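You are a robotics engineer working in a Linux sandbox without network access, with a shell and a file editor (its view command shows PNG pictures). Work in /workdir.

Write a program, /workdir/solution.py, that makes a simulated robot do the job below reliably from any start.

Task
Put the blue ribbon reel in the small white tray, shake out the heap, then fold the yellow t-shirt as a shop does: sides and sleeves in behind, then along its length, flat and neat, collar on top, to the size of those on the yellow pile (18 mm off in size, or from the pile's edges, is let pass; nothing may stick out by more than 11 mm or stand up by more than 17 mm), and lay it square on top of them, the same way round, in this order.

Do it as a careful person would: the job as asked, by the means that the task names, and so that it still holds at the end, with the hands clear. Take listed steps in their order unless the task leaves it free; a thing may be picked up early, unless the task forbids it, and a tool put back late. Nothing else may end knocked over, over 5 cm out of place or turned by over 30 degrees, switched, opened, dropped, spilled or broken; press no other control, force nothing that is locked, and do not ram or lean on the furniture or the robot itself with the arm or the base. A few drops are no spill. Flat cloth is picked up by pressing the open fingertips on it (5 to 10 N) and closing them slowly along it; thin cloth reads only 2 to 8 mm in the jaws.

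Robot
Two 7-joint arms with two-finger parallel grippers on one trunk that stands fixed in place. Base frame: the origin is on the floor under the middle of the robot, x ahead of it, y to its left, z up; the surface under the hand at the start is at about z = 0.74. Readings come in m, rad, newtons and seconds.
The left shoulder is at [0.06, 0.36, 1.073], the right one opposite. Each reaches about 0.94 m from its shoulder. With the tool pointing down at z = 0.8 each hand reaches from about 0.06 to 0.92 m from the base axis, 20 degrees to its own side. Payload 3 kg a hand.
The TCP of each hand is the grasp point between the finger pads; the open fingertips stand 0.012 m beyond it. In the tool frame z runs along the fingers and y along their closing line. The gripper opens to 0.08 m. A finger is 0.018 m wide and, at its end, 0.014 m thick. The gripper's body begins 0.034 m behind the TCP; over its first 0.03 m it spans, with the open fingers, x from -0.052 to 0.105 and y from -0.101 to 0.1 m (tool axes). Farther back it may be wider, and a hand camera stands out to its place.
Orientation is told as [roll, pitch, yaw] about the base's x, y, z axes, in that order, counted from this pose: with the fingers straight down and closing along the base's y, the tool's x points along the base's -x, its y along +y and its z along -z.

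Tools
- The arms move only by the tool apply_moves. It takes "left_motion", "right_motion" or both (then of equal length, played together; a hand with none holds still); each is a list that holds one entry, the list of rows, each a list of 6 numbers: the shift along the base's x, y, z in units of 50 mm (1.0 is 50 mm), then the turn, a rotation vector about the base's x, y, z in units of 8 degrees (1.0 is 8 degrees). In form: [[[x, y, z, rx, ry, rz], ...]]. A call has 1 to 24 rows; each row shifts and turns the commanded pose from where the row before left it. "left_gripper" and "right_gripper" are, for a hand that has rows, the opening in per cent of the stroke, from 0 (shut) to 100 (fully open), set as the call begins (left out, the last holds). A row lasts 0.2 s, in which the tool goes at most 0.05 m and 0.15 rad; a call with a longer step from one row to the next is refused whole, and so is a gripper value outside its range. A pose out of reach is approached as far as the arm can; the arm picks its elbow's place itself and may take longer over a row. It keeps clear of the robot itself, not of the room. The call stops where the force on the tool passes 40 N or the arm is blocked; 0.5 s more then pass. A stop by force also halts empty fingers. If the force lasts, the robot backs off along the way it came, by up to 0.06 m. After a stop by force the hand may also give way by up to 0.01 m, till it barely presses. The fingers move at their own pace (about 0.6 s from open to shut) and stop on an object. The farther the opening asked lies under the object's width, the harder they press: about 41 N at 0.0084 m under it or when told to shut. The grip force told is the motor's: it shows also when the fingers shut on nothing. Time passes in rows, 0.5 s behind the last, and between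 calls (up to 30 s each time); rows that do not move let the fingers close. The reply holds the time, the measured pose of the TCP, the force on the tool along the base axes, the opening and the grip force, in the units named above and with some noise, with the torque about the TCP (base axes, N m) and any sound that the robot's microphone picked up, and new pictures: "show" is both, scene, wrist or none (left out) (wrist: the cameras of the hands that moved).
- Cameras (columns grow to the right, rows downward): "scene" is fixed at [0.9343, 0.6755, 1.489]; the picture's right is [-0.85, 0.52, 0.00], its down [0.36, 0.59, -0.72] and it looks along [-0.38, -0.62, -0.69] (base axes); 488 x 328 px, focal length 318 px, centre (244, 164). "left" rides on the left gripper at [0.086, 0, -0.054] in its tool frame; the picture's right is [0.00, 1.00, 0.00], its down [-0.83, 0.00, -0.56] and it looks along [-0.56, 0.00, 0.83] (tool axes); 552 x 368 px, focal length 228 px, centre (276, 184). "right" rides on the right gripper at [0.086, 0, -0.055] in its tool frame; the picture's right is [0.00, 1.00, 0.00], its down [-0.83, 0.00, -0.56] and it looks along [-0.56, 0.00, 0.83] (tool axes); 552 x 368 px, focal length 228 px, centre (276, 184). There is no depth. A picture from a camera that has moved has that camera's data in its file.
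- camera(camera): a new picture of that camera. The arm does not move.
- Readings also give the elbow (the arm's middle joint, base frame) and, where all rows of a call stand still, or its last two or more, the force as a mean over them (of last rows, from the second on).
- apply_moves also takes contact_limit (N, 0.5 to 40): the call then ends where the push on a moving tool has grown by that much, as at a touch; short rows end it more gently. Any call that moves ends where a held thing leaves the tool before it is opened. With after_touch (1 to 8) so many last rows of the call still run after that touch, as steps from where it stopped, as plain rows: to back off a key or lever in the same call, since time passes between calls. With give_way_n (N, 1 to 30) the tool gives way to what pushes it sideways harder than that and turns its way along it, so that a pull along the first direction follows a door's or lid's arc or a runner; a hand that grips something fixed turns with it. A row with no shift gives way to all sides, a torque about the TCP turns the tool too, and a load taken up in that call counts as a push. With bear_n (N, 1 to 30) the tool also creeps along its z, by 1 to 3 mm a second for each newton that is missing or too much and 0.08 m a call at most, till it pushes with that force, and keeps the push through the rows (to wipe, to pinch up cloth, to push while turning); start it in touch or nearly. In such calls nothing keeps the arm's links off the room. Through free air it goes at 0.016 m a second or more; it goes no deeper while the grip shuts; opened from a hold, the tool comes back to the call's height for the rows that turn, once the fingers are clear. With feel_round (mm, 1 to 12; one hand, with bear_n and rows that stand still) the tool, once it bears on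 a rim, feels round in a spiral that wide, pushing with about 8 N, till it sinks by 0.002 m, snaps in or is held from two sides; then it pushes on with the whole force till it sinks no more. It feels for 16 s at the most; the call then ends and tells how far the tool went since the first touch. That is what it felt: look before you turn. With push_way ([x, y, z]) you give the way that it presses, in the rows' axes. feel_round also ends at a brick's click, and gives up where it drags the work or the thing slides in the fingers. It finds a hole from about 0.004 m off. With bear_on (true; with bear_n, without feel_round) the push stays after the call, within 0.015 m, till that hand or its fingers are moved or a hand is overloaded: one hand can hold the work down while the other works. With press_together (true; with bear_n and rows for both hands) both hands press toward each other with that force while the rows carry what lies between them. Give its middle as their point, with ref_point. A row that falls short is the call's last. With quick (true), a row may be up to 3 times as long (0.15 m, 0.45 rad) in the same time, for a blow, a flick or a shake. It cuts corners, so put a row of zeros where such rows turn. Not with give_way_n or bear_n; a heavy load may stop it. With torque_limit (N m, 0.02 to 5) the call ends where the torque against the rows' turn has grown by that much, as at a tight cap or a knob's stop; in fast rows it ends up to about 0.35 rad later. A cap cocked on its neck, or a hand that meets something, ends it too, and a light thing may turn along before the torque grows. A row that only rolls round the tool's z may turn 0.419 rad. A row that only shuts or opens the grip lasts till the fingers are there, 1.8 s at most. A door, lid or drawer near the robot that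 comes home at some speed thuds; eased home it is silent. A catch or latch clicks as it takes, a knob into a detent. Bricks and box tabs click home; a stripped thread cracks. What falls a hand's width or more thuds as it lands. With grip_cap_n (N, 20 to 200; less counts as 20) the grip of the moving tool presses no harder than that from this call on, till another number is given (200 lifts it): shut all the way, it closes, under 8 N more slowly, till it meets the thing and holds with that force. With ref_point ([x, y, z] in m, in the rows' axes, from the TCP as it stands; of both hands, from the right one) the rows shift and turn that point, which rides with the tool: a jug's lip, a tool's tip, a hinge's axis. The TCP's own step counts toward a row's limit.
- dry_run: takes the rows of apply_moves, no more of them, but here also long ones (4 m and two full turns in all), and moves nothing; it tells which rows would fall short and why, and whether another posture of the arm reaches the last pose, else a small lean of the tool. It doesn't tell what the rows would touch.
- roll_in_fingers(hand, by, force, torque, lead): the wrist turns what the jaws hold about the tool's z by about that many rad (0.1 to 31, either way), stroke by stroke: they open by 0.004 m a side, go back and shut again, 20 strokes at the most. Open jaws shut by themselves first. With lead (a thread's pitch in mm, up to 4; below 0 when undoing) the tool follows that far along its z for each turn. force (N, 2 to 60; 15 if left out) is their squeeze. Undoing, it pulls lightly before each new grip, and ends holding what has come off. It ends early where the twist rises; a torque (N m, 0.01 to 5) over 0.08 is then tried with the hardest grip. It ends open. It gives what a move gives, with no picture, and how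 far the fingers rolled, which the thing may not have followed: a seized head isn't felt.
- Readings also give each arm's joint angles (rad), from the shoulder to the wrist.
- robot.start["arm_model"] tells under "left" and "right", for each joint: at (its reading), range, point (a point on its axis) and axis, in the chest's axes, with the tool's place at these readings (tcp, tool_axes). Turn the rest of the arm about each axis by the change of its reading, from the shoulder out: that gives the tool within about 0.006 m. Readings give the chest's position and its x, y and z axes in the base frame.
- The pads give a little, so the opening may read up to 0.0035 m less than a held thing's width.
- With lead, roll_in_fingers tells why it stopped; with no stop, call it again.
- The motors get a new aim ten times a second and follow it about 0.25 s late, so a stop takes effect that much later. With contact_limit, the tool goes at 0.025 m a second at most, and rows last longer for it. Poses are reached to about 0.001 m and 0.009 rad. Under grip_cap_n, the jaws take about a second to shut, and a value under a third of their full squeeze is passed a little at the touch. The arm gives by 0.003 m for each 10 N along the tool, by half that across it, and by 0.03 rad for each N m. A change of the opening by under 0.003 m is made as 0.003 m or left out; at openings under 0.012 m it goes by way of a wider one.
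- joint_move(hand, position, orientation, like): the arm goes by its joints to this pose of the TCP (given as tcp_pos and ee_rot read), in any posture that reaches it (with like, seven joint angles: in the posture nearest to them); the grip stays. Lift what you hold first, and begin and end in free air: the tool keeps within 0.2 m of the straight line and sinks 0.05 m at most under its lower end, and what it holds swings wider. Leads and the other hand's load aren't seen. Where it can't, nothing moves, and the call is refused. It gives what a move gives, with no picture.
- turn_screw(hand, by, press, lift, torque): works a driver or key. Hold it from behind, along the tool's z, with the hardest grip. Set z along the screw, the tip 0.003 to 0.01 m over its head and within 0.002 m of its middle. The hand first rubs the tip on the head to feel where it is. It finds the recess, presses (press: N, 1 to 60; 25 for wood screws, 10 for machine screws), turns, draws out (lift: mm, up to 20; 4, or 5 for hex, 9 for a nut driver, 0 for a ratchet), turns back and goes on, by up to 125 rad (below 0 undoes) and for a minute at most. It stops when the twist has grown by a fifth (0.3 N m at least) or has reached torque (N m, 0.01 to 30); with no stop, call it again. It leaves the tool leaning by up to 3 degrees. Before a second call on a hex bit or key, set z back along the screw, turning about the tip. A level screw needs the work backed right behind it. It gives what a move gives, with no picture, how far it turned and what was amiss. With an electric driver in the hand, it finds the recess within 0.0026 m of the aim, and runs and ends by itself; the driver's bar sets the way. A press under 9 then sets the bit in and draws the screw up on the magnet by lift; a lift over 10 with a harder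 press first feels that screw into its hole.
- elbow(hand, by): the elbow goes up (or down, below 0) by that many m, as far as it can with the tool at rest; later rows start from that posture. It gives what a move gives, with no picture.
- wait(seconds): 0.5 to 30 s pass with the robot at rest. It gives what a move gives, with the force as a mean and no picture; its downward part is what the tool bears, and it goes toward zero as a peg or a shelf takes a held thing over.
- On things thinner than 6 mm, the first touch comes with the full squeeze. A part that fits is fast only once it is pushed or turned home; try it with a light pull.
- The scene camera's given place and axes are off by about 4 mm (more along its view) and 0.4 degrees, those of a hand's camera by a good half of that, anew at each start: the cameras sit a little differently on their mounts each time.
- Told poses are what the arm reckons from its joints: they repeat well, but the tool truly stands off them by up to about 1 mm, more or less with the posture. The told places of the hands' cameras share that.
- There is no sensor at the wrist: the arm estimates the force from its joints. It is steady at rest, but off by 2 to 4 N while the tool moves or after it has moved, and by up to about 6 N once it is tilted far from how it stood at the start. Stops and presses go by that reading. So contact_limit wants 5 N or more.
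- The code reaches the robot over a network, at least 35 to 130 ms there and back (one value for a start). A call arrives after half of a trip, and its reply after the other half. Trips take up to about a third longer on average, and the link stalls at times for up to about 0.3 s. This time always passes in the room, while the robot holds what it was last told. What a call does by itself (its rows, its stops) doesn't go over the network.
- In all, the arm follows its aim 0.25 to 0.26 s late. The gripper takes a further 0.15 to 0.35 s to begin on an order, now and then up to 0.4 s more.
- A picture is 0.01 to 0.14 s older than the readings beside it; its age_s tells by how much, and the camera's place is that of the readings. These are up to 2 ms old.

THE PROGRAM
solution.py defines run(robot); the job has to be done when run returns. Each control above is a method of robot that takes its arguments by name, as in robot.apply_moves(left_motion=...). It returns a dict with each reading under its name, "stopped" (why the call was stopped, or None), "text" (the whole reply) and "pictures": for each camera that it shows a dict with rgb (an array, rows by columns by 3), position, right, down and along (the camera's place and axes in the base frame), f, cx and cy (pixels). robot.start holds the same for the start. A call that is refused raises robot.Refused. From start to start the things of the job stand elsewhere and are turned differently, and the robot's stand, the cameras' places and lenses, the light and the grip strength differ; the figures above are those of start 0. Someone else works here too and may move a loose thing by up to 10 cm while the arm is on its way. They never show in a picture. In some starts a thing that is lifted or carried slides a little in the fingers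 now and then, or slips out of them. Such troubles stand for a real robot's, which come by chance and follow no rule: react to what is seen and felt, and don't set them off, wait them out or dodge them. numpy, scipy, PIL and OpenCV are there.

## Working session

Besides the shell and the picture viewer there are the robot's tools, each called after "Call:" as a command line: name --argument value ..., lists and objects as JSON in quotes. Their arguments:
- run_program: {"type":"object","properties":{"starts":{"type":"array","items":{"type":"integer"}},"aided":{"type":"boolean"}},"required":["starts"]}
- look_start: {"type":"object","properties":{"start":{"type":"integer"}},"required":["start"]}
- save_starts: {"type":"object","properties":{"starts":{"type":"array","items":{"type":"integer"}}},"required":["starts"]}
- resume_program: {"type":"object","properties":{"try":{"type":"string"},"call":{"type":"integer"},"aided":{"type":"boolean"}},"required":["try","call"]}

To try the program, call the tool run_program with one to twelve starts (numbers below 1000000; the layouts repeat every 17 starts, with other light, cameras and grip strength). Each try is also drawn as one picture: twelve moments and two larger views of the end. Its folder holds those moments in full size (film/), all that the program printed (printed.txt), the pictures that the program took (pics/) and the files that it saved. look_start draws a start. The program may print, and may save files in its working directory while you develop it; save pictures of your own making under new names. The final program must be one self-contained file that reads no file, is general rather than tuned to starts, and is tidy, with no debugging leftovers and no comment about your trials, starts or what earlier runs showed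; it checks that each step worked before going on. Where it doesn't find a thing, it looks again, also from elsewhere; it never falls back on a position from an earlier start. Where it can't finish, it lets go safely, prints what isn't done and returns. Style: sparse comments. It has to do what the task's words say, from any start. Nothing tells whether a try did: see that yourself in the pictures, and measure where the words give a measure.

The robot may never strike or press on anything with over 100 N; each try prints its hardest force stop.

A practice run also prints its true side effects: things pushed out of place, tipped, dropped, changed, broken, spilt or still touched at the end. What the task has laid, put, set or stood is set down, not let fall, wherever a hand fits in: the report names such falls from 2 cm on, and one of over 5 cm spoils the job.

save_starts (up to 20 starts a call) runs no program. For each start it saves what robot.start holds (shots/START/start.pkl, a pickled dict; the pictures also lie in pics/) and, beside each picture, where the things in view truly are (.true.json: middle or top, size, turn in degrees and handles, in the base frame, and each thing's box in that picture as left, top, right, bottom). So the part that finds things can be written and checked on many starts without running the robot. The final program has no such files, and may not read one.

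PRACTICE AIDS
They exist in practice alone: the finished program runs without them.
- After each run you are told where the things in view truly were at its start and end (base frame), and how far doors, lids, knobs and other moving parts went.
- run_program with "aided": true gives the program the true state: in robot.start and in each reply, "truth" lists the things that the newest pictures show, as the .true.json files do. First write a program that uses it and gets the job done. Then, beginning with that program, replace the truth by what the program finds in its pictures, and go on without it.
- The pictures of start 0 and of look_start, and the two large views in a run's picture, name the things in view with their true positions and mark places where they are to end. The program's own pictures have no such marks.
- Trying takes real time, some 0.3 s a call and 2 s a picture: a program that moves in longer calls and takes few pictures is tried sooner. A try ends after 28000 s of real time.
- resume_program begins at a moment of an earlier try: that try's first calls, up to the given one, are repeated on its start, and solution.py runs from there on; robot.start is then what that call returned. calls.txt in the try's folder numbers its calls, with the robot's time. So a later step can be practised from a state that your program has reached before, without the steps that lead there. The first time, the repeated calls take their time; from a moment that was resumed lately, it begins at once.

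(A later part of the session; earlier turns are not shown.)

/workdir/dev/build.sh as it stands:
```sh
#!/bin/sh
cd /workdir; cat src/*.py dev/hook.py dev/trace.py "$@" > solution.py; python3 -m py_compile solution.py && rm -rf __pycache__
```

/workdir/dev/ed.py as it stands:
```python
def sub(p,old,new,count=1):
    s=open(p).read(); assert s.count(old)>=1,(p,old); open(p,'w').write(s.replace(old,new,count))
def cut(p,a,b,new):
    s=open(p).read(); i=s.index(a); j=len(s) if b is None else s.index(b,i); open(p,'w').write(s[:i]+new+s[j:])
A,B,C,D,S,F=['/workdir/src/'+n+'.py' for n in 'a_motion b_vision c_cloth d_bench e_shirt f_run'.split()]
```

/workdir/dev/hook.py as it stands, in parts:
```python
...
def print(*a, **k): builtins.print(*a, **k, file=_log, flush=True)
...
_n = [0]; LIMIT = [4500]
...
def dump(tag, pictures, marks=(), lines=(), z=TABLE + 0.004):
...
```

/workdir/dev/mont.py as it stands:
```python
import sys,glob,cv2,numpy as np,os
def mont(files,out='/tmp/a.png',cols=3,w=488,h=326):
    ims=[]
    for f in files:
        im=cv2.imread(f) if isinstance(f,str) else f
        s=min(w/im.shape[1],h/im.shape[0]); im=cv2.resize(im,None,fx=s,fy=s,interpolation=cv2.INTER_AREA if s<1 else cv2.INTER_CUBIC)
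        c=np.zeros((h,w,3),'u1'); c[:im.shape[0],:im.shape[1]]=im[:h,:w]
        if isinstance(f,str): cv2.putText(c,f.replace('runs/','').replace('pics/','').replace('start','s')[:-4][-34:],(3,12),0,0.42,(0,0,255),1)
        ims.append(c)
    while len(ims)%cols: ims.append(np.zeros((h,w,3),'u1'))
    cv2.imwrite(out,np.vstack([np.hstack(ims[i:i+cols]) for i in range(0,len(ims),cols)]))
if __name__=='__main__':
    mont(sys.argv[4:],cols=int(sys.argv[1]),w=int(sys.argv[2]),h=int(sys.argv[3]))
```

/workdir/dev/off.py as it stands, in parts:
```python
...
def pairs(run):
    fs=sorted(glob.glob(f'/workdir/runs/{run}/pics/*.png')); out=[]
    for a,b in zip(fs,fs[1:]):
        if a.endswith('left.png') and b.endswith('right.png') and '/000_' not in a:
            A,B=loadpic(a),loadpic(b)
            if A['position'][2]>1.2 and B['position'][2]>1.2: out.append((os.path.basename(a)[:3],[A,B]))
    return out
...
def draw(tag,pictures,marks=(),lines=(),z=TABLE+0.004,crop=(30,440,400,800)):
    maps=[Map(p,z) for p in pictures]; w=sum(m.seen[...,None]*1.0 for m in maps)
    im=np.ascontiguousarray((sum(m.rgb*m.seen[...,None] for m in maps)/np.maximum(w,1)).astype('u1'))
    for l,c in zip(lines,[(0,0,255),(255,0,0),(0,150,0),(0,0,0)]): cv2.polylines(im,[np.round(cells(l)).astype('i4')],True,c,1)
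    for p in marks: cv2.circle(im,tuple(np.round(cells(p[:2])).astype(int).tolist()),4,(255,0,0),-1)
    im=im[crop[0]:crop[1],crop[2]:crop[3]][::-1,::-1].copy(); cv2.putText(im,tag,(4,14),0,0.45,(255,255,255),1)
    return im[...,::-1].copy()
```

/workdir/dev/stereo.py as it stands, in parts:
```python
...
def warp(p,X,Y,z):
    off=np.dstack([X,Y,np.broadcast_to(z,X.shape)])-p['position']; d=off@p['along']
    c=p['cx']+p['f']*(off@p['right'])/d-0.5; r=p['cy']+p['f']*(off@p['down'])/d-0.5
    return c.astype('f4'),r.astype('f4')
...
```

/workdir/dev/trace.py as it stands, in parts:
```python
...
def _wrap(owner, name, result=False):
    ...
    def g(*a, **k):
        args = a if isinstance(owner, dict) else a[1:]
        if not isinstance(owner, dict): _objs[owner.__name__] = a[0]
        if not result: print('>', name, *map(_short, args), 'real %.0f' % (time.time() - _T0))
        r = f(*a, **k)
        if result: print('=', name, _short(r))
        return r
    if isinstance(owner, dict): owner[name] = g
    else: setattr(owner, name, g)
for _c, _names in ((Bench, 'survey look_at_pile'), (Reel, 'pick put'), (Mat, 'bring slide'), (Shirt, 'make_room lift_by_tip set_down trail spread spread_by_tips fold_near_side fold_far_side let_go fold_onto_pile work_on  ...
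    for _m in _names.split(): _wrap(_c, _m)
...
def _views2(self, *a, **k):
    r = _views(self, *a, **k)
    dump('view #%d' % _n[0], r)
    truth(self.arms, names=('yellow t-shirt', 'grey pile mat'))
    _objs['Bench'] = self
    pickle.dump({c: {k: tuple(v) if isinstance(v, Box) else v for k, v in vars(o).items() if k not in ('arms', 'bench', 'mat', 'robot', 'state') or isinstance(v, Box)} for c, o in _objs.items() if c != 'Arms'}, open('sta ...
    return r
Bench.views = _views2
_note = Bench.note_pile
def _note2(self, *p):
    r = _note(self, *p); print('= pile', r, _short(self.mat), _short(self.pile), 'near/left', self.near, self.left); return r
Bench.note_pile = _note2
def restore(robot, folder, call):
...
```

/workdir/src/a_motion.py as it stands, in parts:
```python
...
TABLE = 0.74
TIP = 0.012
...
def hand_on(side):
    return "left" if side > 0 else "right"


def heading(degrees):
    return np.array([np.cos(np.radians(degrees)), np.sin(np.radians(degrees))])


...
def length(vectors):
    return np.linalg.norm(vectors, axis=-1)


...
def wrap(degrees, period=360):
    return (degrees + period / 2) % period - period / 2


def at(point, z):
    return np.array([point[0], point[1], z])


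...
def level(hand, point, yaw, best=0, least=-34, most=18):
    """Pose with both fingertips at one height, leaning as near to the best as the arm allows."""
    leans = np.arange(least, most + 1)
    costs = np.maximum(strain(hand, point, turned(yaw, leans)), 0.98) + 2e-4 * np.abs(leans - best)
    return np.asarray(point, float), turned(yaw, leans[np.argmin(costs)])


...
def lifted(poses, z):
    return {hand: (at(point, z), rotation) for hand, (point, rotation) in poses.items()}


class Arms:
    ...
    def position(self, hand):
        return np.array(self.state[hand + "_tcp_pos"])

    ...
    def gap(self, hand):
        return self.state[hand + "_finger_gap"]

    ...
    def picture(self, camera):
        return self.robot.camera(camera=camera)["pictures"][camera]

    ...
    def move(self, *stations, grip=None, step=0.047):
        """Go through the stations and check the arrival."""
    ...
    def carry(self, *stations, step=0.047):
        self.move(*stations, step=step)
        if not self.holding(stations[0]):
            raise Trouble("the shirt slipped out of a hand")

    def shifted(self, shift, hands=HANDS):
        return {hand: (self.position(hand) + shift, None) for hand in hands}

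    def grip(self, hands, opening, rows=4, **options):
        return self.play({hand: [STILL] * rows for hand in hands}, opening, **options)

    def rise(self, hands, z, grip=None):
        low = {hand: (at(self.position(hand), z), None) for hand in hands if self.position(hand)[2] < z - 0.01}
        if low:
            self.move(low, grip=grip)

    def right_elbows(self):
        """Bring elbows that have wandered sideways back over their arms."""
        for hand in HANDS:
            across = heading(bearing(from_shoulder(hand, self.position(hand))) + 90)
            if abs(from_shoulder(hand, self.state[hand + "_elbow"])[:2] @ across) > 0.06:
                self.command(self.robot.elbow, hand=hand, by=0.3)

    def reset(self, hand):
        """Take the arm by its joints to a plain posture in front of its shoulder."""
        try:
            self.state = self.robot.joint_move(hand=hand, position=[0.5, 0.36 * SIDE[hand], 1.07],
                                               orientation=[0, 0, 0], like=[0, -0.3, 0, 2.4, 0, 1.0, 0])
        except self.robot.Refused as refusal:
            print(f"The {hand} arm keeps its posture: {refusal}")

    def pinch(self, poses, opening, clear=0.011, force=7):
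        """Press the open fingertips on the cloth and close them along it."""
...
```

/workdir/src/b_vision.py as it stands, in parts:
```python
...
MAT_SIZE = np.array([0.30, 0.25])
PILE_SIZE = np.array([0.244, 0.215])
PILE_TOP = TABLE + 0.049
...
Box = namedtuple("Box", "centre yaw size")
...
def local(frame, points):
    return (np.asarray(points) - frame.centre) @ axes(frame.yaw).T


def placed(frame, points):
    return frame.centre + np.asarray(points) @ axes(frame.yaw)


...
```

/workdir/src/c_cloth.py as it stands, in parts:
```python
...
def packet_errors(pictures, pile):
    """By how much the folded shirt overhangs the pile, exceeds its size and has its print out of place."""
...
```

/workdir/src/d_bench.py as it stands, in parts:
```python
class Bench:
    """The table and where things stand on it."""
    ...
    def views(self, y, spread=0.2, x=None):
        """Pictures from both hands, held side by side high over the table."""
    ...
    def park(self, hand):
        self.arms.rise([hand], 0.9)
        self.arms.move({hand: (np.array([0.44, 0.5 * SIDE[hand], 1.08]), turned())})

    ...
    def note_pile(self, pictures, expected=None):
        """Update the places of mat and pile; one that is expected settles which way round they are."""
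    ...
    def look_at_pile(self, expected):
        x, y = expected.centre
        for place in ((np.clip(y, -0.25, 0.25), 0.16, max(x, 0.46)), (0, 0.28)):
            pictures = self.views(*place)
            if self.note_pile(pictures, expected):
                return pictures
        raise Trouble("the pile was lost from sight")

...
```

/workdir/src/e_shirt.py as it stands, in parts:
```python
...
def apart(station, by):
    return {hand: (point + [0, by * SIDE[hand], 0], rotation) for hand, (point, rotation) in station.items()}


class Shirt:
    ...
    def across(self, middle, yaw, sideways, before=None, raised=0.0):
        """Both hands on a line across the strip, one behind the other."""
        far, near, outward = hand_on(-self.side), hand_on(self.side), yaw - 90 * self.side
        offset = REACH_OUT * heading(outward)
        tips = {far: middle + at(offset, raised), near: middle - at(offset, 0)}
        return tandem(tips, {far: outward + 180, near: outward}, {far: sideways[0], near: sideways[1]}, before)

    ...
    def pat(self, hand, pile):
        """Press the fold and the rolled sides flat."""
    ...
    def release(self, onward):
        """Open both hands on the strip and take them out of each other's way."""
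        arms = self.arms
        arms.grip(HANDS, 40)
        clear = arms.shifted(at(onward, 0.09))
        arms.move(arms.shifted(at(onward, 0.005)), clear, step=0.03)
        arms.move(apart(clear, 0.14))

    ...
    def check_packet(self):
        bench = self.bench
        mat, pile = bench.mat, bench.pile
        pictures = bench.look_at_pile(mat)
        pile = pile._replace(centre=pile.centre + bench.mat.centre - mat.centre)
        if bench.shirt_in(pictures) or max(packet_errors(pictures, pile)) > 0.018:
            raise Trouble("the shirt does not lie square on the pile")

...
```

View /tmp/a.png

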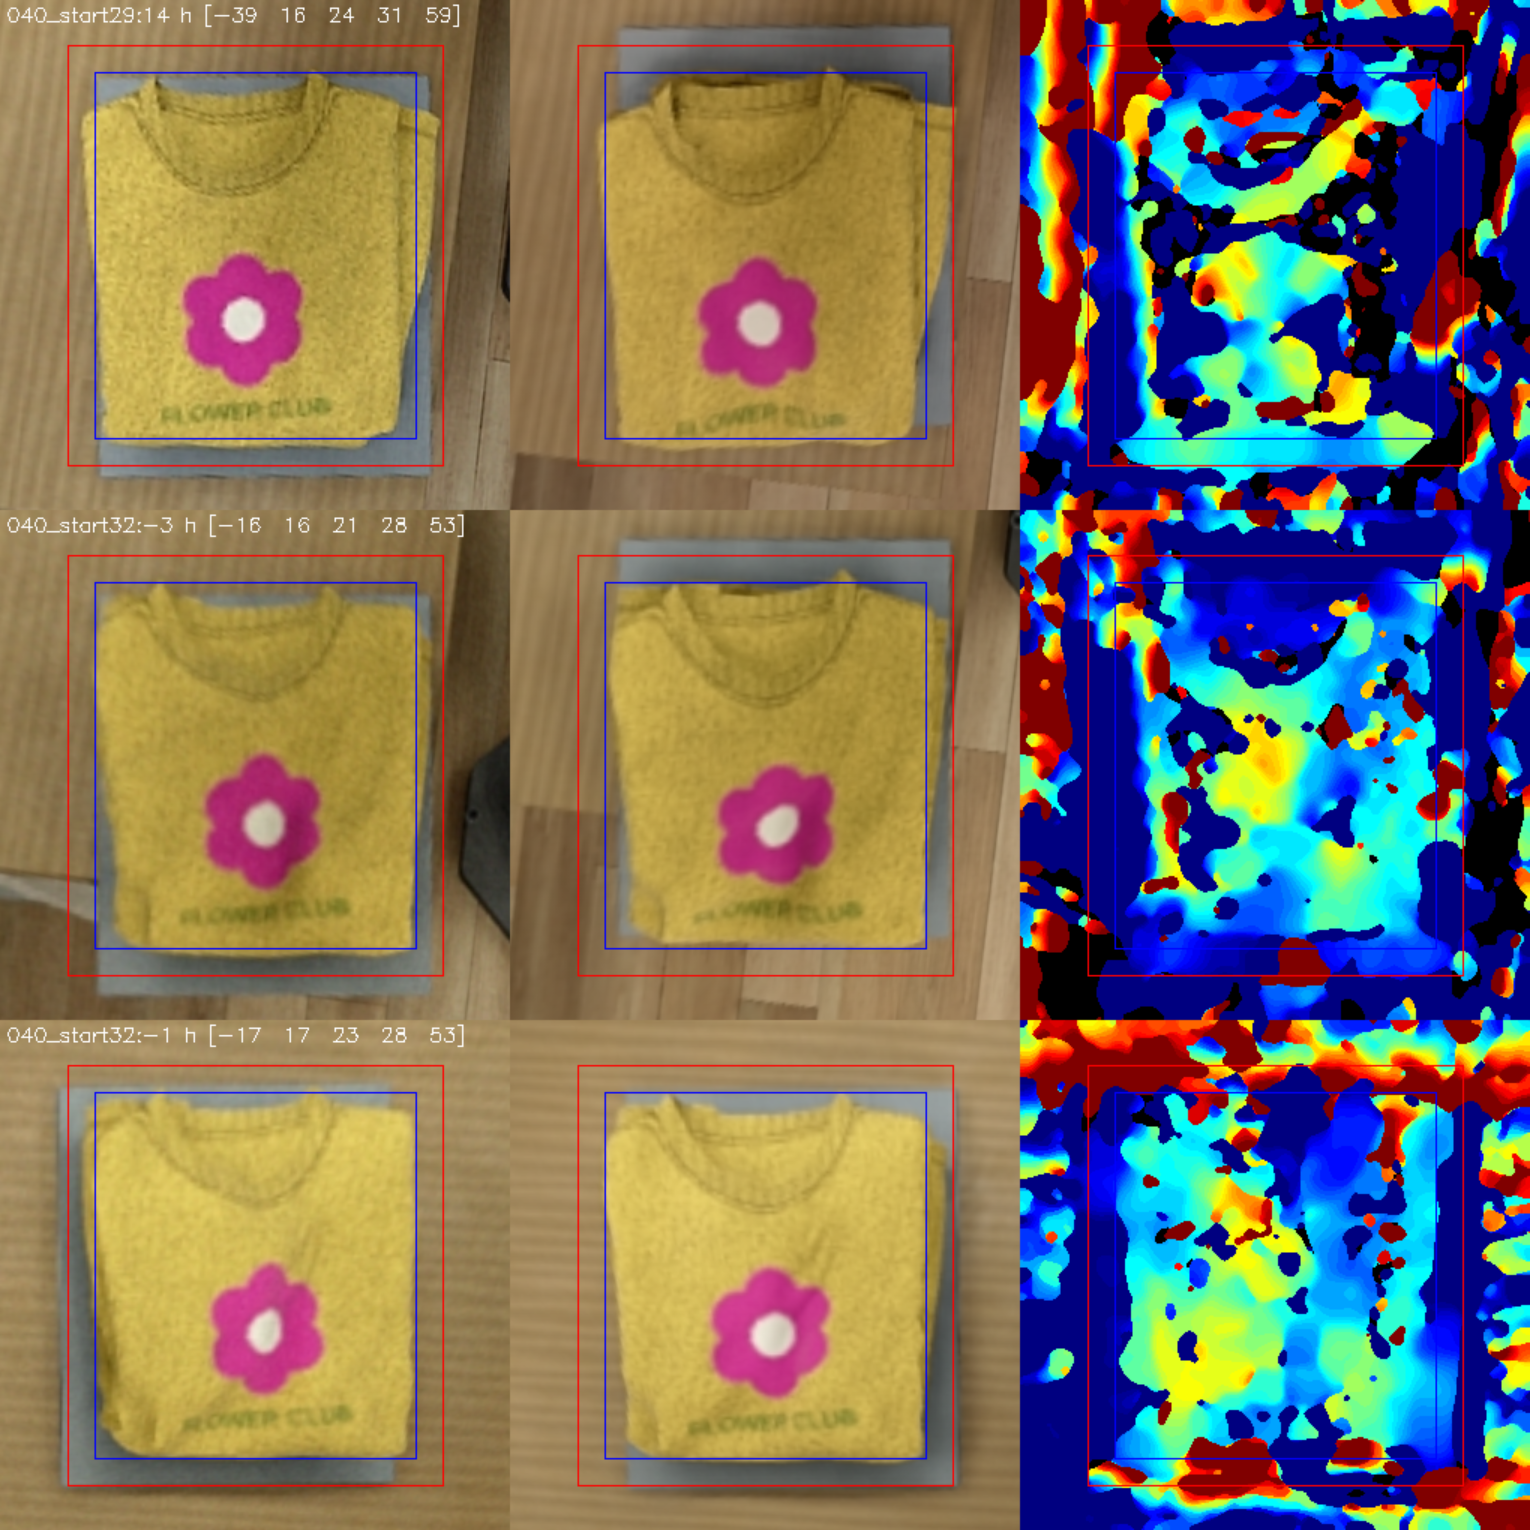

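```bash
cd /workdir && grep -A22 '> take_middle' runs/040_start32/log.txt | cut -c1-200 | tail -20; for r in 035_start1 036_start1 037_start1 039_start1; do echo == $r; grep 'bear_n' runs/$r/log.txt | tail -8 | cut -c1-220; done; for r in runs/01[7-9]* runs/02* runs/03[0-4]*; do echo == $r; grep 'bear_n' $r/log.txt | grep '_g\(r\)\?=0' | tail -2 | cut -c1-220; done
```

```text
  #149 t=351.8 left_gr=55.0 right_g=55.0 l [0.602, -0.048, 1.001] [0, 10, -175] F[-0.7, 1.1, 0.8] g0.0437 r [0.433, -0.383, 1.001] [0, 9, 5] F[0.3, -0.2, 0.8] g0.0441  
  #150 t=354.2 left_gr=55.0 l [0.596, -0.206, 0.768] [0, 10, -175] F[-0.6, 3.1, 0.4] g0.0441  
  #151 t=355.6 bear_n=7 l [0.599, -0.207, 0.759] [0, 10, -175] F[-1.0, -0.5, 3.9] g0.0437  
  #152 t=357.0 bear_n=7 l [0.598, -0.207, 0.758] [0, 10, -175] F[0.0, 0.2, 6.4] g0.0437  
  #153 t=363.2 bear_n=7 left_gr=0.0 l [0.6, -0.207, 0.758] [0, 10, -175] F[-0.1, 1.4, 7.2] g0.0031  
  #154 t=365.7  l [0.603, -0.201, 0.769] [25, -17, 178] F[0.8, -2.7, -0.6] g0.0031  
  #155 t=367.5  r [0.433, -0.222, 0.87] [0, 9, 5] F[1.6, 0.3, 0.8] g0.0441  
  #156 t=369.1 right_g=55.0 r [0.436, -0.222, 0.769] [0, 9, 5] F[0.6, 0.2, 0.8] g0.0441  
  #157 t=370.6 bear_n=7 r [0.434, -0.222, 0.762] [0, 9, 5] F[0.8, -1.1, 1.6] g0.0441  
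  #158 t=372.0 bear_n=7 r [0.434, -0.222, 0.758] [0, 9, 5] F[0.8, -0.6, 3.7] g0.0441  
  #159 t=373.4 bear_n=7 r [0.434, -0.222, 0.757] [1, 9, 5] F[0.5, -0.5, 5.6] g0.0441  
  #160 t=376.2 bear_n=7 right_g=0.0 r [0.434, -0.222, 0.757] [1, 9, 6] F[-0.9, 2.1, 7.3] g0.0031  
  #161 t=382.9  l [0.552, 0.277, 0.838] [7, -14, -176] F[0.5, 0.8, -1.4] g0.0031 r [0.38, 0.258, 0.836] [3, -3, 6] F[2.4, -1.3, 1.3] g0.0031  
  #162 t=384.1  l [0.547, 0.316, 0.832] [4, -12, -174] F[-0.7, -0.9, -0.2] g0.0031 r [0.375, 0.298, 0.829] [0, -3, 6] F[0.2, -1.4, 1.7] g0.0031  
  #163 t=386.6 left_gr=40.0 right_g=40.0 l [0.547, 0.317, 0.832] [4, -12, -175] F[-0.8, -1.0, 0.3] g0.0320 r [0.375, 0.298, 0.829] [0, -3, 6] F[0.1, -1.1, 1.9] g0.0320  
  #164 t=388.1  l [0.545, 0.338, 0.922] [4, -12, -174] F[1.1, 0.7, -0.5] g0.0320 r [0.373, 0.318, 0.919] [0, -3, 6] F[1.1, -0.2, 0.1] g0.0320  
  #165 t=389.4  l [0.545, 0.476, 0.922] [4, -12, -175] F[0.0, 0.1, 1.2] g0.0320 r [0.372, 0.178, 0.92] [0, -3, 6] F[2.3, -1.7, 0.6] g0.0320  
  #166 t=393.1  r [0.44, -0.5, 1.079] [0, 0, 0] F[1.6, -0.2, -1.0] g0.0320  
  #167 t=398.6 left_gr=55.0 l [0.561, 0.164, 0.813] [0, 0, -174] F[0.3, 0.1, 2.5] g0.0441  
  #168 t=403.1 left_gr=55.0 l [0.382, 0.267, 0.852] [0, 0, -174] F[-1.4, 0.8, 0.8] g0.0441  
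== 035_start1
  #168 t=366.3 bear_n=7 l [0.653, 0.339, 0.755] [0, 0, -97] F[-1.6, -0.3, 7.1] g0.0356 r [0.6, -0.091, 0.755] [0, 0, 83] F[-1.3, -0.6, 5.7] g0.0359  
  #169 t=372.5 bear_n=7 left_gr=0.0 right_g=0.0 l [0.653, 0.338, 0.755] [0, 0, -97] F[-3.0, 0.5, 8.2] g0.0031 r [0.6, -0.091, 0.755] [0, 0, 83] F[0.0, 1.6, 7.0] g0.0049  
  #187 t=417.1 bear_n=7 r [0.62, 0.128, 0.758] [0, -9, 173] F[0.6, 0.3, 0.8] g0.0439  
  #188 t=418.5 bear_n=7 r [0.62, 0.128, 0.756] [0, -9, 173] F[0.3, -0.7, 6.5] g0.0439  
  #189 t=424.7 bear_n=7 right_g=0.0 r [0.62, 0.129, 0.756] [0, -9, 173] F[-0.9, 0.0, 7.1] g0.0062  
  #193 t=431.1 bear_n=7 l [0.446, 0.151, 0.762] [0, 12, -7] F[-1.8, -0.6, 1.7] g0.0434  
  #194 t=432.4 bear_n=7 l [0.445, 0.151, 0.758] [0, 12, -7] F[-0.9, -0.5, 6.1] g0.0434  
  #195 t=438.6 bear_n=7 left_gr=0.0 l [0.445, 0.152, 0.758] [0, 12, -7] F[-0.8, 0.4, 7.2] g0.0065  
== 036_start1
  #189 t=417.6 bear_n=7 r [0.62, 0.129, 0.757] [0, -9, 173] F[0.6, 0.2, 2.6] g0.0439  
  #190 t=419.0 bear_n=7 r [0.62, 0.128, 0.756] [0, -9, 173] F[-0.2, -0.7, 7.5] g0.0439  
  #191 t=425.1 bear_n=7 right_g=0.0 r [0.62, 0.13, 0.756] [0, -9, 173] F[0.8, 1.1, 7.0] g0.0060  
  #195 t=431.2 bear_n=7 l [0.446, 0.151, 0.762] [0, 12, -7] F[-1.1, 0.3, 1.8] g0.0434  
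  #196 t=432.6 bear_n=7 l [0.445, 0.151, 0.758] [0, 12, -7] F[-1.3, 0.1, 7.8] g0.0434  
  #197 t=436.2 bear_n=7 left_gr=0.0 l [0.445, 0.151, 0.758] [0, 12, -7] F[0.1, 0.8, 8.3] g0.0039  
== 037_start1
== 039_start1
  #194 t=432.0 bear_n=7 r [0.618, 0.13, 0.758] [0, -10, 173] F[0.8, 0.8, 1.8] g0.0439  
  #195 t=433.4 bear_n=7 r [0.618, 0.13, 0.757] [0, -10, 173] F[1.1, 0.5, 5.9] g0.0439  
  #196 t=439.6 bear_n=7 right_g=0.0 r [0.618, 0.131, 0.756] [0, -10, 173] F[0.4, 1.6, 7.1] g0.0062  
  #200 t=445.8 bear_n=7 l [0.448, 0.15, 0.761] [0, 12, -7] F[-0.8, -0.9, 2.1] g0.0434  
  #201 t=447.2 bear_n=7 l [0.448, 0.15, 0.759] [0, 12, -7] F[-0.8, -0.9, 6.2] g0.0434  
  #202 t=450.4 bear_n=7 left_gr=0.0 l [0.448, 0.15, 0.759] [0, 12, -7] F[-1.5, -0.3, 7.4] g0.0034  
== runs/017_start9
== runs/018_start9
== runs/019_start9
== runs/020_start9
== runs/021_start9
== runs/022_start9
== runs/023_start9
== runs/024_start9
== runs/025_start9
== runs/026_start9
== runs/027_start9
== runs/028_start9
== runs/029_start0
== runs/030_start0
  #239 t=557.0 bear_n=7 left_gr=0.0 right_g=0.0 l [0.55, 0.351, 0.755] [0, 0, -95] F[1.7, 0.2, 6.9] g0.0047 r [0.514, -0.057, 0.755] [0, 0, 85] F[0.7, -0.9, 7.2] g0.0043  stops so far: 1, the hardest at 40 N
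  #253 t=591.5 bear_n=7 left_gr=0.0 right_g=0.0 l [0.544, 0.363, 0.755] [0, 0, -93] F[0.6, 1.6, 7.3] g0.0034 r [0.524, -0.044, 0.755] [0, 0, 87] F[-0.4, -2.3, 7.0] g0.0040  stops so far: 1, the hardest at 40 N
== runs/030_start12
  #49 t=98.0 bear_n=7 left_gr=0.0 l [0.582, -0.188, 0.768] [0, 0, -46] F[1.5, 0.0, 2.2] g0.0000  
  #58 t=118.6 bear_n=7 left_gr=0.0 l [0.584, -0.188, 0.762] [0, 0, -46] F[0.0, 0.5, 2.1] g0.0000  
== runs/031_start0
  #105 t=226.6 bear_n=7 left_gr=0.0 right_g=0.0 l [0.569, 0.387, 0.755] [0, 0, -90] F[0.8, 0.8, 6.4] g0.0034 r [0.567, -0.041, 0.755] [0, 0, 89] F[-0.5, -1.4, 6.9] g0.0037  
  #132 t=288.4 bear_n=7 left_gr=0.0 right_g=0.0 l [0.376, 0.182, 0.756] [0, -11, 0] F[0.7, 0.8, 7.9] g0.0059 r [0.554, 0.184, 0.757] [-1, -8, -180] F[1.8, -0.9, 6.8] g0.0068  
== runs/031_start12
  #31 t=48.7 bear_n=7 left_gr=0.0 l [0.603, -0.176, 0.76] [0, 0, -45] F[0.4, -2.2, 7.4] g0.0052  
== runs/032_start0
== runs/033_start12
== runs/033_start5
  #123 t=272.9 bear_n=7 left_gr=0.0 right_g=0.0 l [0.532, 0.393, 0.755] [0, 0, -102] F[-0.4, -0.5, 7.2] g0.0054 r [0.45, -0.018, 0.756] [0, 0, 79] F[-0.7, 0.6, 6.9] g0.0057  
  #137 t=306.7 bear_n=7 left_gr=0.0 right_g=0.0 l [0.587, 0.366, 0.755] [0, 0, -89] F[-0.4, -1.1, 6.9] g0.0032 r [0.595, -0.057, 0.755] [0, 0, 91] F[-1.6, -0.8, 6.8] g0.0032  
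== runs/034_start5
```

```bash
cd /workdir && cat > dev/x41.py <<'E'

def tell(arms, frame, tag):
    arms.picture('scene')
    for t in arms.robot.truth or []:
        if t['name'] == 'yellow t-shirt':
            L = lambda ps: ' '.join('(%4d %4d %3d)' % (*np.round(local(frame, p[:2]) * 1000), round((p[2] - TABLE) * 1000)) for p in ps)
            print('T', tag, 'own', L(t['own_corners']), 'neck', L([t['neck']]), 'corners', L(sorted(t['corners'], key=lambda p: tuple(np.sign(local(frame, p[:2]) - local(frame, t['centre'][:2]))))), 'top', t['top_z'], 'real %.0f' % (time.time() - _T0))
STRIP = Box(np.array([0.585, -0.134]), -84.0, np.array([0.49, 0.195]))
def probe(arms, u, out, opening, force, inset, yaw=0):
    hand = 'left' if out > 0 else 'right'
    outward = STRIP.yaw + 90
    p = placed(STRIP, [u, out * (0.0975 - 0.0165 * u - inset)])
    pose = {hand: level(hand, at(p, TABLE + TIP), outward + (180 if out > 0 else 0) + yaw, 6)}
    arms.move(lifted(pose, 0.9), grip=opening)
    arms.pinch(pose, opening, clear=0.016, force=force)
    g0 = arms.gap(hand); z = arms.position(hand)[2]
    arms.move(arms.shifted([0, 0, 0.05], [hand]), step=0.028); g1 = arms.gap(hand)
    arms.move(arms.shifted([0, 0, -0.04], [hand]), step=0.028)
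    arms.grip([hand], opening)
    arms.rise([hand], 0.9)
    print('P u %.2f out %d open %d force %d inset %.3f yaw %d: z %.3f gap %.4f -> %.4f real %.0f' % (u, out, opening, force, inset, yaw, z, g0, g1, time.time() - _T0))
E
cat > dev/e41.py <<'E'
def run(robot):
    arms, bench, mat, shirt = restore(robot, '040_start29', 144)
    arms.reset('left'); arms.reset('right')
    try:
        bench.park('left')
        for a in ((0.0, -1, 55, 7, 0.0125), (-0.09, -1, 85, 7, 0.0125), (-0.17, -1, 55, 10, 0.0125)): probe(arms, *a)
        bench.park('right')
        for a in ((0.0, 1, 85, 7, 0.0125), (-0.09, 1, 55, 7, 0.025), (-0.17, 1, 55, 7, 0.004)): probe(arms, *a)
        bench.views(-0.13, 0.17, 0.6)
    except Exception: print(traceback.format_exc())
E
sh dev/build.sh dev/x41.py dev/e41.py; sed -n 140,148p runs/040_start29/calls.txt | cut -c1-150
```

```text
140 314.6 s apply_moves
141 316.2 s apply_moves
142 320.3 s apply_moves
143 320.4 s camera
144 320.5 s camera
145 323.9 s joint_move
146 325.7 s joint_move
147 330.9 s apply_moves
148 333.3 s apply_moves
```

Call:
resume_program --try "040_start29" --call 144 --aided true

```text
start 29: the program ran to its end; ended at 435 s after 63 calls; force stops 0; side effects: tee board was pushed out of place; picture: runs/041_start29/film.png
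truly, at the start (base frame, m): blue ribbon reel middle [0.543, 0.075, 0.8], turned -71.0 degrees; small white tray top [0.768, -0.56, 0.744], turned -106.0 degrees; yellow t-shirt middle [0.654, -0.253, 0.776], its own corners (two of the hem, then the upper outer ends) [[0.581, -0.249, 0.743], [0.666, -0.231, 0.76], [0.67, -0.354, 0.741], [0.6, -0.176, 0.741]], the middle of its top edge [0.747, -0.3, 0.742], 17% lying open; folded yellow t-shirt middle [0.606, 0.095, 0.779], turned -71.0 degrees; folded yellow t-shirt middle [0.613, 0.103, 0.758], turned -72.0 degrees; grey pile mat middle [0.61, 0.097, 0.744], turned -71.0 degrees
truly, at the end (base frame, m): blue ribbon reel middle [0.768, -0.559, 0.755], turned -125.0 degrees; small white tray top [0.769, -0.56, 0.744], turned -106.0 degrees; yellow t-shirt middle [0.589, -0.142, 0.749], its own corners (two of the hem, then the upper outer ends) [[0.637, 0.067, 0.743], [0.489, 0.064, 0.744], [0.628, -0.233, 0.747], [0.551, -0.245, 0.748]], the middle of its top edge [0.614, -0.341, 0.742], 47% lying open
```

```bash
cd /workdir; grep -v '^  #' runs/041_start29/log.txt | cut -c1-200; grep 'bear_n' runs/041_start29/log.txt | cut -c1-140; python3 - <<'E'
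exec(open('/workdir/dev/off.py').read())
ps=pairs('041_start29')[-1][1]; p0=pairs('040_start29')[12][1]
cv2.imwrite('/tmp/a.png',np.vstack([cv2.resize(draw('',p[:1],crop=(160,330,380,680)),None,fx=3.5,fy=3.5,interpolation=cv2.INTER_CUBIC) for p in (p0,ps)]))
E
```

```text
P u 0.00 out -1 open 55 force 7 inset 0.013 yaw 0: z 0.755 gap 0.0023 -> 0.0023 real 775
P u -0.09 out -1 open 85 force 7 inset 0.013 yaw 0: z 0.756 gap 0.0060 -> 0.0060 real 823
P u -0.17 out -1 open 55 force 10 inset 0.013 yaw 0: z 0.757 gap 0.0057 -> 0.0031 real 880
P u 0.00 out 1 open 85 force 7 inset 0.013 yaw 0: z 0.757 gap 0.0052 -> 0.0052 real 935
P u -0.09 out 1 open 55 force 7 inset 0.025 yaw 0: z 0.757 gap 0.0031 -> 0.0031 real 983
P u -0.17 out 1 open 55 force 7 inset 0.004 yaw 0: z 0.756 gap 0.0055 -> 0.0055 real 1043
TRUE  yellow t-shirt {'own_corners': [[0.637, 0.067, 0.743], [0.489, 0.064, 0.744], [0.628, -0.233, 0.747], [0.551, -0.245, 0.748]], 'neck': [0.614, -0.341, 0.742], 'lies_open': 0.47, 'top_z': 0.78, '
  #151 t=333.3 bear_n=7 r [0.499, -0.143, 0.764] [0, -6, 6] F[2.1, -0.4, 2.9] g0.0437  
  #152 t=334.7 bear_n=7 r [0.5, -0.143, 0.761] [0, -6, 6] F[2.1, -0.8, 2.7] g0.0437  
  #153 t=336.1 bear_n=7 r [0.5, -0.143, 0.756] [0, -6, 6] F[2.1, -1.9, 3.1] g0.0437  
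  #154 t=337.5 bear_n=7 r [0.5, -0.143, 0.755] [0, -6, 6] F[1.5, -1.9, 6.5] g0.0437  
  #155 t=340.1 bear_n=7 right_g=0.0 r [0.501, -0.142, 0.755] [0, -6, 6] F[2.1, -1.3, 8.1] g0.0023  
  #162 t=349.2 bear_n=7 r [0.488, -0.053, 0.763] [0, -6, 6] F[0.1, -2.2, 2.0] g0.0681  
  #163 t=350.6 bear_n=7 r [0.488, -0.053, 0.759] [0, -6, 6] F[-0.6, -1.5, 2.7] g0.0681  
  #164 t=351.9 bear_n=7 r [0.489, -0.053, 0.757] [0, -6, 6] F[-1.5, -0.1, 6.8] g0.0681  
  #165 t=354.9 bear_n=7 right_g=0.0 r [0.49, -0.053, 0.756] [0, -6, 6] F[1.7, 0.4, 6.8] g0.0060  
  #172 t=364.1 bear_n=10 r [0.48, 0.026, 0.759] [0, -6, 6] F[0.7, 0.6, 3.4] g0.0437  
  #173 t=365.4 bear_n=10 r [0.479, 0.026, 0.757] [0, -6, 6] F[-0.6, -1.4, 9.3] g0.0437  
  #174 t=371.6 bear_n=10 right_g=0.0 r [0.48, 0.027, 0.757] [0, -7, 6] F[0.5, -1.5, 10.1] g0.0057  
  #182 t=389.0 bear_n=7 l [0.668, -0.125, 0.758] [0, 6, -174] F[-1.9, 1.8, 3.3] g0.0681  
  #183 t=390.4 bear_n=7 l [0.668, -0.126, 0.757] [0, 6, -174] F[-2.9, 1.7, 6.3] g0.0681  
  #184 t=393.6 bear_n=7 left_gr=0.0 l [0.669, -0.126, 0.757] [1, 6, -174] F[-0.5, -0.9, 6.7] g0.0052  
  #191 t=403.3 bear_n=7 l [0.651, -0.037, 0.757] [0, -6, -174] F[0.2, 1.2, 4.4] g0.0445  
  #192 t=408.3 bear_n=7 left_gr=0.0 l [0.651, -0.037, 0.757] [0, -5, -174] F[-1.8, 0.7, 7.2] g0.0031  
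  #199 t=417.5 bear_n=7 l [0.664, 0.045, 0.756] [0, -6, -174] F[-1.1, 2.0, 4.3] g0.0442  
  #200 t=420.3 bear_n=7 left_gr=0.0 l [0.665, 0.044, 0.756] [0, -6, -174] F[0.4, 0.1, 5.9] g0.0055  
```

View /tmp/a.png

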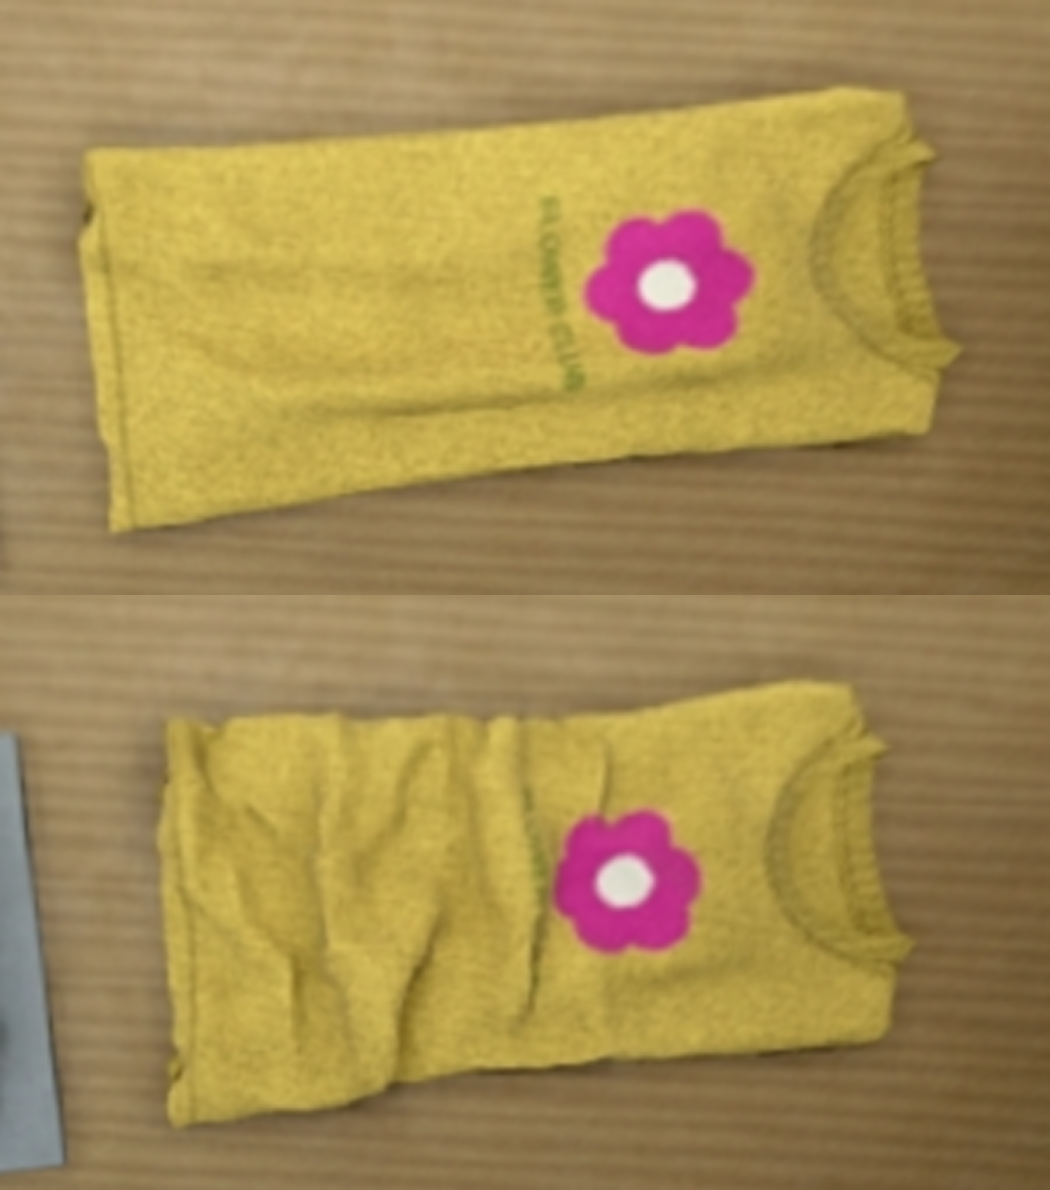

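```bash
cd /workdir && cat >> dev/x41.py <<'E'
def fold_trial(robot, opening=90, reach=0.085, end=0.032, onward=0.035, shift=0.0, force=7, low=0.08, src=('040_start29', 144), strip=STRIP, pat=True):
    global REACH_OUT
    arms, bench, mat, shirt = restore(robot, *src)
    try:
        REACH_OUT = reach
        pile = bench.pile; self = shirt
        strip = strip._replace(centre=placed(strip, [0, shift]))
        far, near = hand_on(-self.side), hand_on(self.side)
        outward = strip.yaw - 90 * self.side
        first = {far: level(far, at(strip.centre + REACH_OUT * heading(outward), TABLE + TIP), outward + 180, 10)}
        station = self.across(at(strip.centre, TABLE), strip.yaw, (24, 0), raised=0.022)
        second = {near: station[near]}
        for hand in (near, far): arms.reset(hand)
        arms.move(apart(lifted(first | second, 1.0), 0.16), grip=opening)
        arms.right_elbows()
        arms.pinch(first, opening, clear=0.016, force=force); g = [arms.gap(far)]
        arms.carry({far: station[far]}, step=0.02); g.append(arms.gap(far))
        arms.move(apart(lifted(second, 0.9), 0.13), lifted(second, 0.87))
        arms.pinch(second, opening, clear=0.016, force=force); g.append(arms.gap(near))
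        tell(arms, strip, 'pinched')
        goal = placed(pile, [end - PILE_SIZE[0] / 2, 0])
        run, turn = length(goal - strip.centre), wrap(pile.yaw - strip.yaw)
        stations = [station]
        for way, height, sideways in ((0, 0.038, 24), (0, 0.075, 24), (0.05, 0.085, 24), (0.18, 0.085, 20),
                                      (0.32, 0.095, 16), (run - 0.13, 0.095, 16), (run - 0.06, 0.09, 16), (run, low, 16)):
            part = np.clip((way - 0.05) / 0.2, 0, 1)
            point = (1 - part) * placed(strip, [-way, 0]) + part * (goal + heading(pile.yaw) * (run - way))
            stations.append(self.across(at(point, TABLE + height), strip.yaw + turn * part, [sideways] * 2, stations[-1]))
        arms.carry(*stations[1:], step=0.028); g += [arms.gap(far), arms.gap(near)]
        print('GAPS far %.4f %.4f near %.4f end far %.4f near %.4f' % tuple(g))
        self.release(-onward * heading(pile.yaw))
        tell(arms, pile, 'laid')
        if pat:
            bench.park(near); self.pat(far, pile); tell(arms, pile, 'patted')
        self.check_packet()
    except Exception: print(traceback.format_exc())
E
cat > dev/e42.py <<'E'
def run(robot): fold_trial(robot)
E
sh dev/build.sh dev/x41.py dev/e42.py
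```

```text
(no output)
```

Call:
resume_program --try "040_start29" --call 144 --aided true

```text
start 29: the program ran to its end; ended at 394 s after 31 calls; force stops 0; side effects: tee board was pushed out of place; picture: runs/042_start29/film.png
truly, at the start (base frame, m): blue ribbon reel middle [0.543, 0.075, 0.8], turned -71.0 degrees; small white tray top [0.768, -0.56, 0.744], turned -106.0 degrees; yellow t-shirt middle [0.654, -0.253, 0.776], its own corners (two of the hem, then the upper outer ends) [[0.581, -0.249, 0.743], [0.666, -0.231, 0.76], [0.67, -0.354, 0.741], [0.6, -0.176, 0.741]], the middle of its top edge [0.747, -0.3, 0.742], 17% lying open; folded yellow t-shirt middle [0.606, 0.095, 0.779], turned -71.0 degrees; folded yellow t-shirt middle [0.613, 0.103, 0.758], turned -72.0 degrees; grey pile mat middle [0.61, 0.097, 0.744], turned -71.0 degrees
truly, at the end (base frame, m): blue ribbon reel middle [0.768, -0.559, 0.755], turned -125.0 degrees; small white tray top [0.769, -0.56, 0.744], turned -106.0 degrees; yellow t-shirt middle [0.525, 0.333, 0.798], its own corners (two of the hem, then the upper outer ends) [[0.604, 0.224, 0.8], [0.457, 0.208, 0.799], [0.554, 0.314, 0.801], [0.476, 0.31, 0.801]], the middle of its top edge [0.545, 0.213, 0.797], 28% lying open
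```

```bash
cd /workdir; grep -v '^  #\|^TRUE' runs/042_start29/log.txt | cut -c1-250; grep 'bear_n' runs/042_start29/log.txt | cut -c1-140
cat > dev/pv.py <<'E'
exec(open('/workdir/dev/off.py').read())
import stereo as ST
rows=[]
for spec in sys.argv[1:]:
    run,k=spec.split(':'); ps=pairs(run)[int(k)][1]
    b=Bench(None); b.note_pile(ps)
    a=np.arange(0.16,-0.16,-0.001); U,V=np.meshgrid(a,a,indexing='ij'); P=placed(b.mat,np.dstack([U,V]))
    ims=[cv2.remap(p['rgb'],*ST.warp(p,P[...,0],P[...,1],0.805),cv2.INTER_LINEAR)[...,::-1].copy() for p in ps]
    for im in ims:
        for m,c in ((0,(255,0,0)),(18,(0,0,255))): cv2.rectangle(im,(160-107-m,160-122-m),(160+107+m,160+122+m),c,1)
    im=np.hstack(ims).copy(); cv2.putText(im,spec,(4,14),0,0.45,(255,255,255),1); rows.append(im)
if len(rows)>1 and len(rows)%2: rows.append(0*rows[0])
im=rows[0] if len(rows)==1 else np.vstack([np.hstack(rows[i:i+2]) for i in range(0,len(rows),2)])
cv2.imwrite('/tmp/a.png',cv2.resize(im,None,fx=1.25,fy=1.25))
E
python3 dev/pv.py 042_start29:-1
```

```text
T pinched own (-209   74  13) (-207  -59   5) ( 102   33   7) (  99  -45   6) neck ( 203    9   2) corners (-209 -109   9) (-201  121  14) ( 189 -100  12) ( 191  100  19) top 0.785 real 138
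GAPS far 0.0073 0.0070 near 0.0068 end far 0.0070 near 0.0065
T laid own ( 109   60  57) ( 104  -88  60) (  15   23  61) (   7  -55  61) neck ( 114    0  56) corners (-120  -93  54) (-113   99  48) (  94 -126  46) ( 102  107  57) top 0.825 real 198
T patted own ( 110   60  60) ( 105  -88  59) (  14   23  61) (   7  -55  61) neck ( 113    0  56) corners (-120  -94  45) (-112  100  44) (  94 -127  47) ( 102  106  57) top 0.819 real 239
> check_packet real 239
> look_at_pile Box([0.53, 0.327],-81.8,[0.3, 0.25]) real 239
= pile True Box([0.541, 0.284],-83.1,[0.3, 0.25]) Box([0.534, 0.299],-83.1,[0.244, 0.215]) near/left 0.406 0.478
= packet_errors (0.039,0.013,0.048)
Traceback (most recent call last):
  File "solution.py", line 1539, in fold_trial
    self.check_packet()
    ~~~~~~~~~~~~~~~~~^^
  File "solution.py", line 1446, in g
    r = f(*a, **k)
  File "solution.py", line 1329, in check_packet
    raise Trouble("the shirt does not lie square on the pile")
<run_path>.Trouble: the shirt does not lie square on the pile

  #150 t=335.5 bear_n=7 l [0.669, -0.126, 0.758] [0, 6, -174] F[-2.1, 1.8, 3.0] g0.0720  
  #151 t=336.9 bear_n=7 l [0.67, -0.126, 0.757] [0, 6, -174] F[-3.6, 2.3, 6.9] g0.0720  
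  #152 t=343.1 bear_n=7 left_gr=0.0 l [0.67, -0.126, 0.757] [0, 6, -174] F[-2.3, 0.2, 6.8] g0.0073  
  #156 t=351.2 bear_n=7 r [0.501, -0.142, 0.763] [0, 3, 6] F[-1.0, -1.9, 3.3] g0.0715  
  #157 t=352.6 bear_n=7 r [0.502, -0.142, 0.76] [0, 3, 6] F[0.2, -1.3, 2.9] g0.0715  
  #158 t=354.0 bear_n=7 r [0.502, -0.142, 0.757] [0, 3, 6] F[0.9, -1.1, 4.8] g0.0715  
  #159 t=360.2 bear_n=7 right_g=0.0 r [0.502, -0.141, 0.756] [0, 3, 6] F[3.2, 0.4, 6.6] g0.0068  
```

View /tmp/a.png

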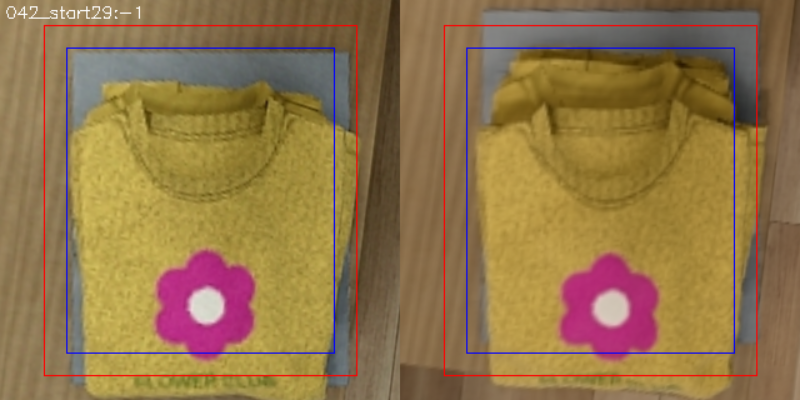

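```bash
cd /workdir && python3 - <<'E'
exec(open('/workdir/dev/ed.py').read())
X='/workdir/dev/x41.py'
sub(X,"        pile = bench.pile; self = shirt\n","        pile = bench.pile = PILE; bench.mat = MAT; self = shirt\n")
sub(X,"def probe(","PILE = Box(np.array([0.538, 0.285]), -83.3, PILE_SIZE); MAT = Box(np.array([0.539, 0.284]), -83.3, MAT_SIZE)\ndef probe(")
sub(X,'''        self.check_packet()
    except Exception: print(traceback.format_exc())
''','''        look(arms, bench)
    except Exception: print(traceback.format_exc())
    return arms, bench, mat, shirt
def look(arms, bench):
    packet_errors(bench.look_at_pile(MAT), PILE)
def nudge(arms, hand, side, us, face=0.099, opening=35, yaw=None):
    stations = []
    for u in us:
        for v, z in ((0.145, 0.045), (0.145, -0.008), (0.113, -0.008), (0.113, 0.003), (face, 0.003), (face, 0.003), (face + 0.008, 0.045)):
            stations.append({hand: level(hand, at(placed(PILE, [u, side * (v + 0.009)]), PILE_TOP + z + TIP), yaw, 0, -12, 12)})
    arms.move(lifted(stations[0], 0.9), grip=opening)
    arms.move(*stations, step=0.02)
    arms.rise([hand], 0.9)
''')
# save the state after note_pile too
sub('/workdir/dev/trace.py',"""    pickle.dump({c:""","""    _save()
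    return r
def _save():
    pickle.dump({c:""")
sub('/workdir/dev/trace.py',"""open('state%03d.pkl' % _n[0], 'wb'))
    return r
""","""open('state%03d.pkl' % _n[0], 'wb'))
""")
sub('/workdir/dev/trace.py',"self.near, self.left); return r","self.near, self.left); _save(); return r")
E
cat > dev/e43.py <<'E'
def run(robot):
    arms, bench, mat, shirt = fold_trial(robot, pat=False)
    try:
        bench.park('right')
        nudge(arms, 'left', -1, (0.02, 0.08), yaw=PILE.yaw - 90); tell(arms, PILE, 'near')
        nudge(arms, 'left', 1, (0.02, 0.08), yaw=PILE.yaw - 90); tell(arms, PILE, 'far')
        look(arms, bench)
        bench.park('right'); shirt.pat('left', PILE); tell(arms, PILE, 'patted')
        look(arms, bench)
    except Exception: print(traceback.format_exc())
E
sh dev/build.sh dev/x41.py dev/e43.py
```

```text
(no output)
```

Call:
resume_program --try "040_start29" --call 144 --aided true

```text
start 29: the program ran to its end; ended at 434 s after 47 calls; force stops 0; side effects: tee board was pushed out of place; picture: runs/043_start29/film.png
truly, at the start (base frame, m): blue ribbon reel middle [0.543, 0.075, 0.8], turned -71.0 degrees; small white tray top [0.768, -0.56, 0.744], turned -106.0 degrees; yellow t-shirt middle [0.654, -0.253, 0.776], its own corners (two of the hem, then the upper outer ends) [[0.581, -0.249, 0.743], [0.666, -0.231, 0.76], [0.67, -0.354, 0.741], [0.6, -0.176, 0.741]], the middle of its top edge [0.747, -0.3, 0.742], 17% lying open; folded yellow t-shirt middle [0.606, 0.095, 0.779], turned -71.0 degrees; folded yellow t-shirt middle [0.613, 0.103, 0.758], turned -72.0 degrees; grey pile mat middle [0.61, 0.097, 0.744], turned -71.0 degrees
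truly, at the end (base frame, m): blue ribbon reel middle [0.768, -0.559, 0.755], turned -125.0 degrees; small white tray top [0.769, -0.56, 0.744], turned -106.0 degrees; yellow t-shirt middle [0.541, 0.289, 0.8], its own corners (two of the hem, then the upper outer ends) [[0.622, 0.183, 0.799], [0.473, 0.159, 0.795], [0.571, 0.271, 0.8], [0.492, 0.263, 0.8]], the middle of its top edge [0.565, 0.17, 0.795], 29% lying open
```

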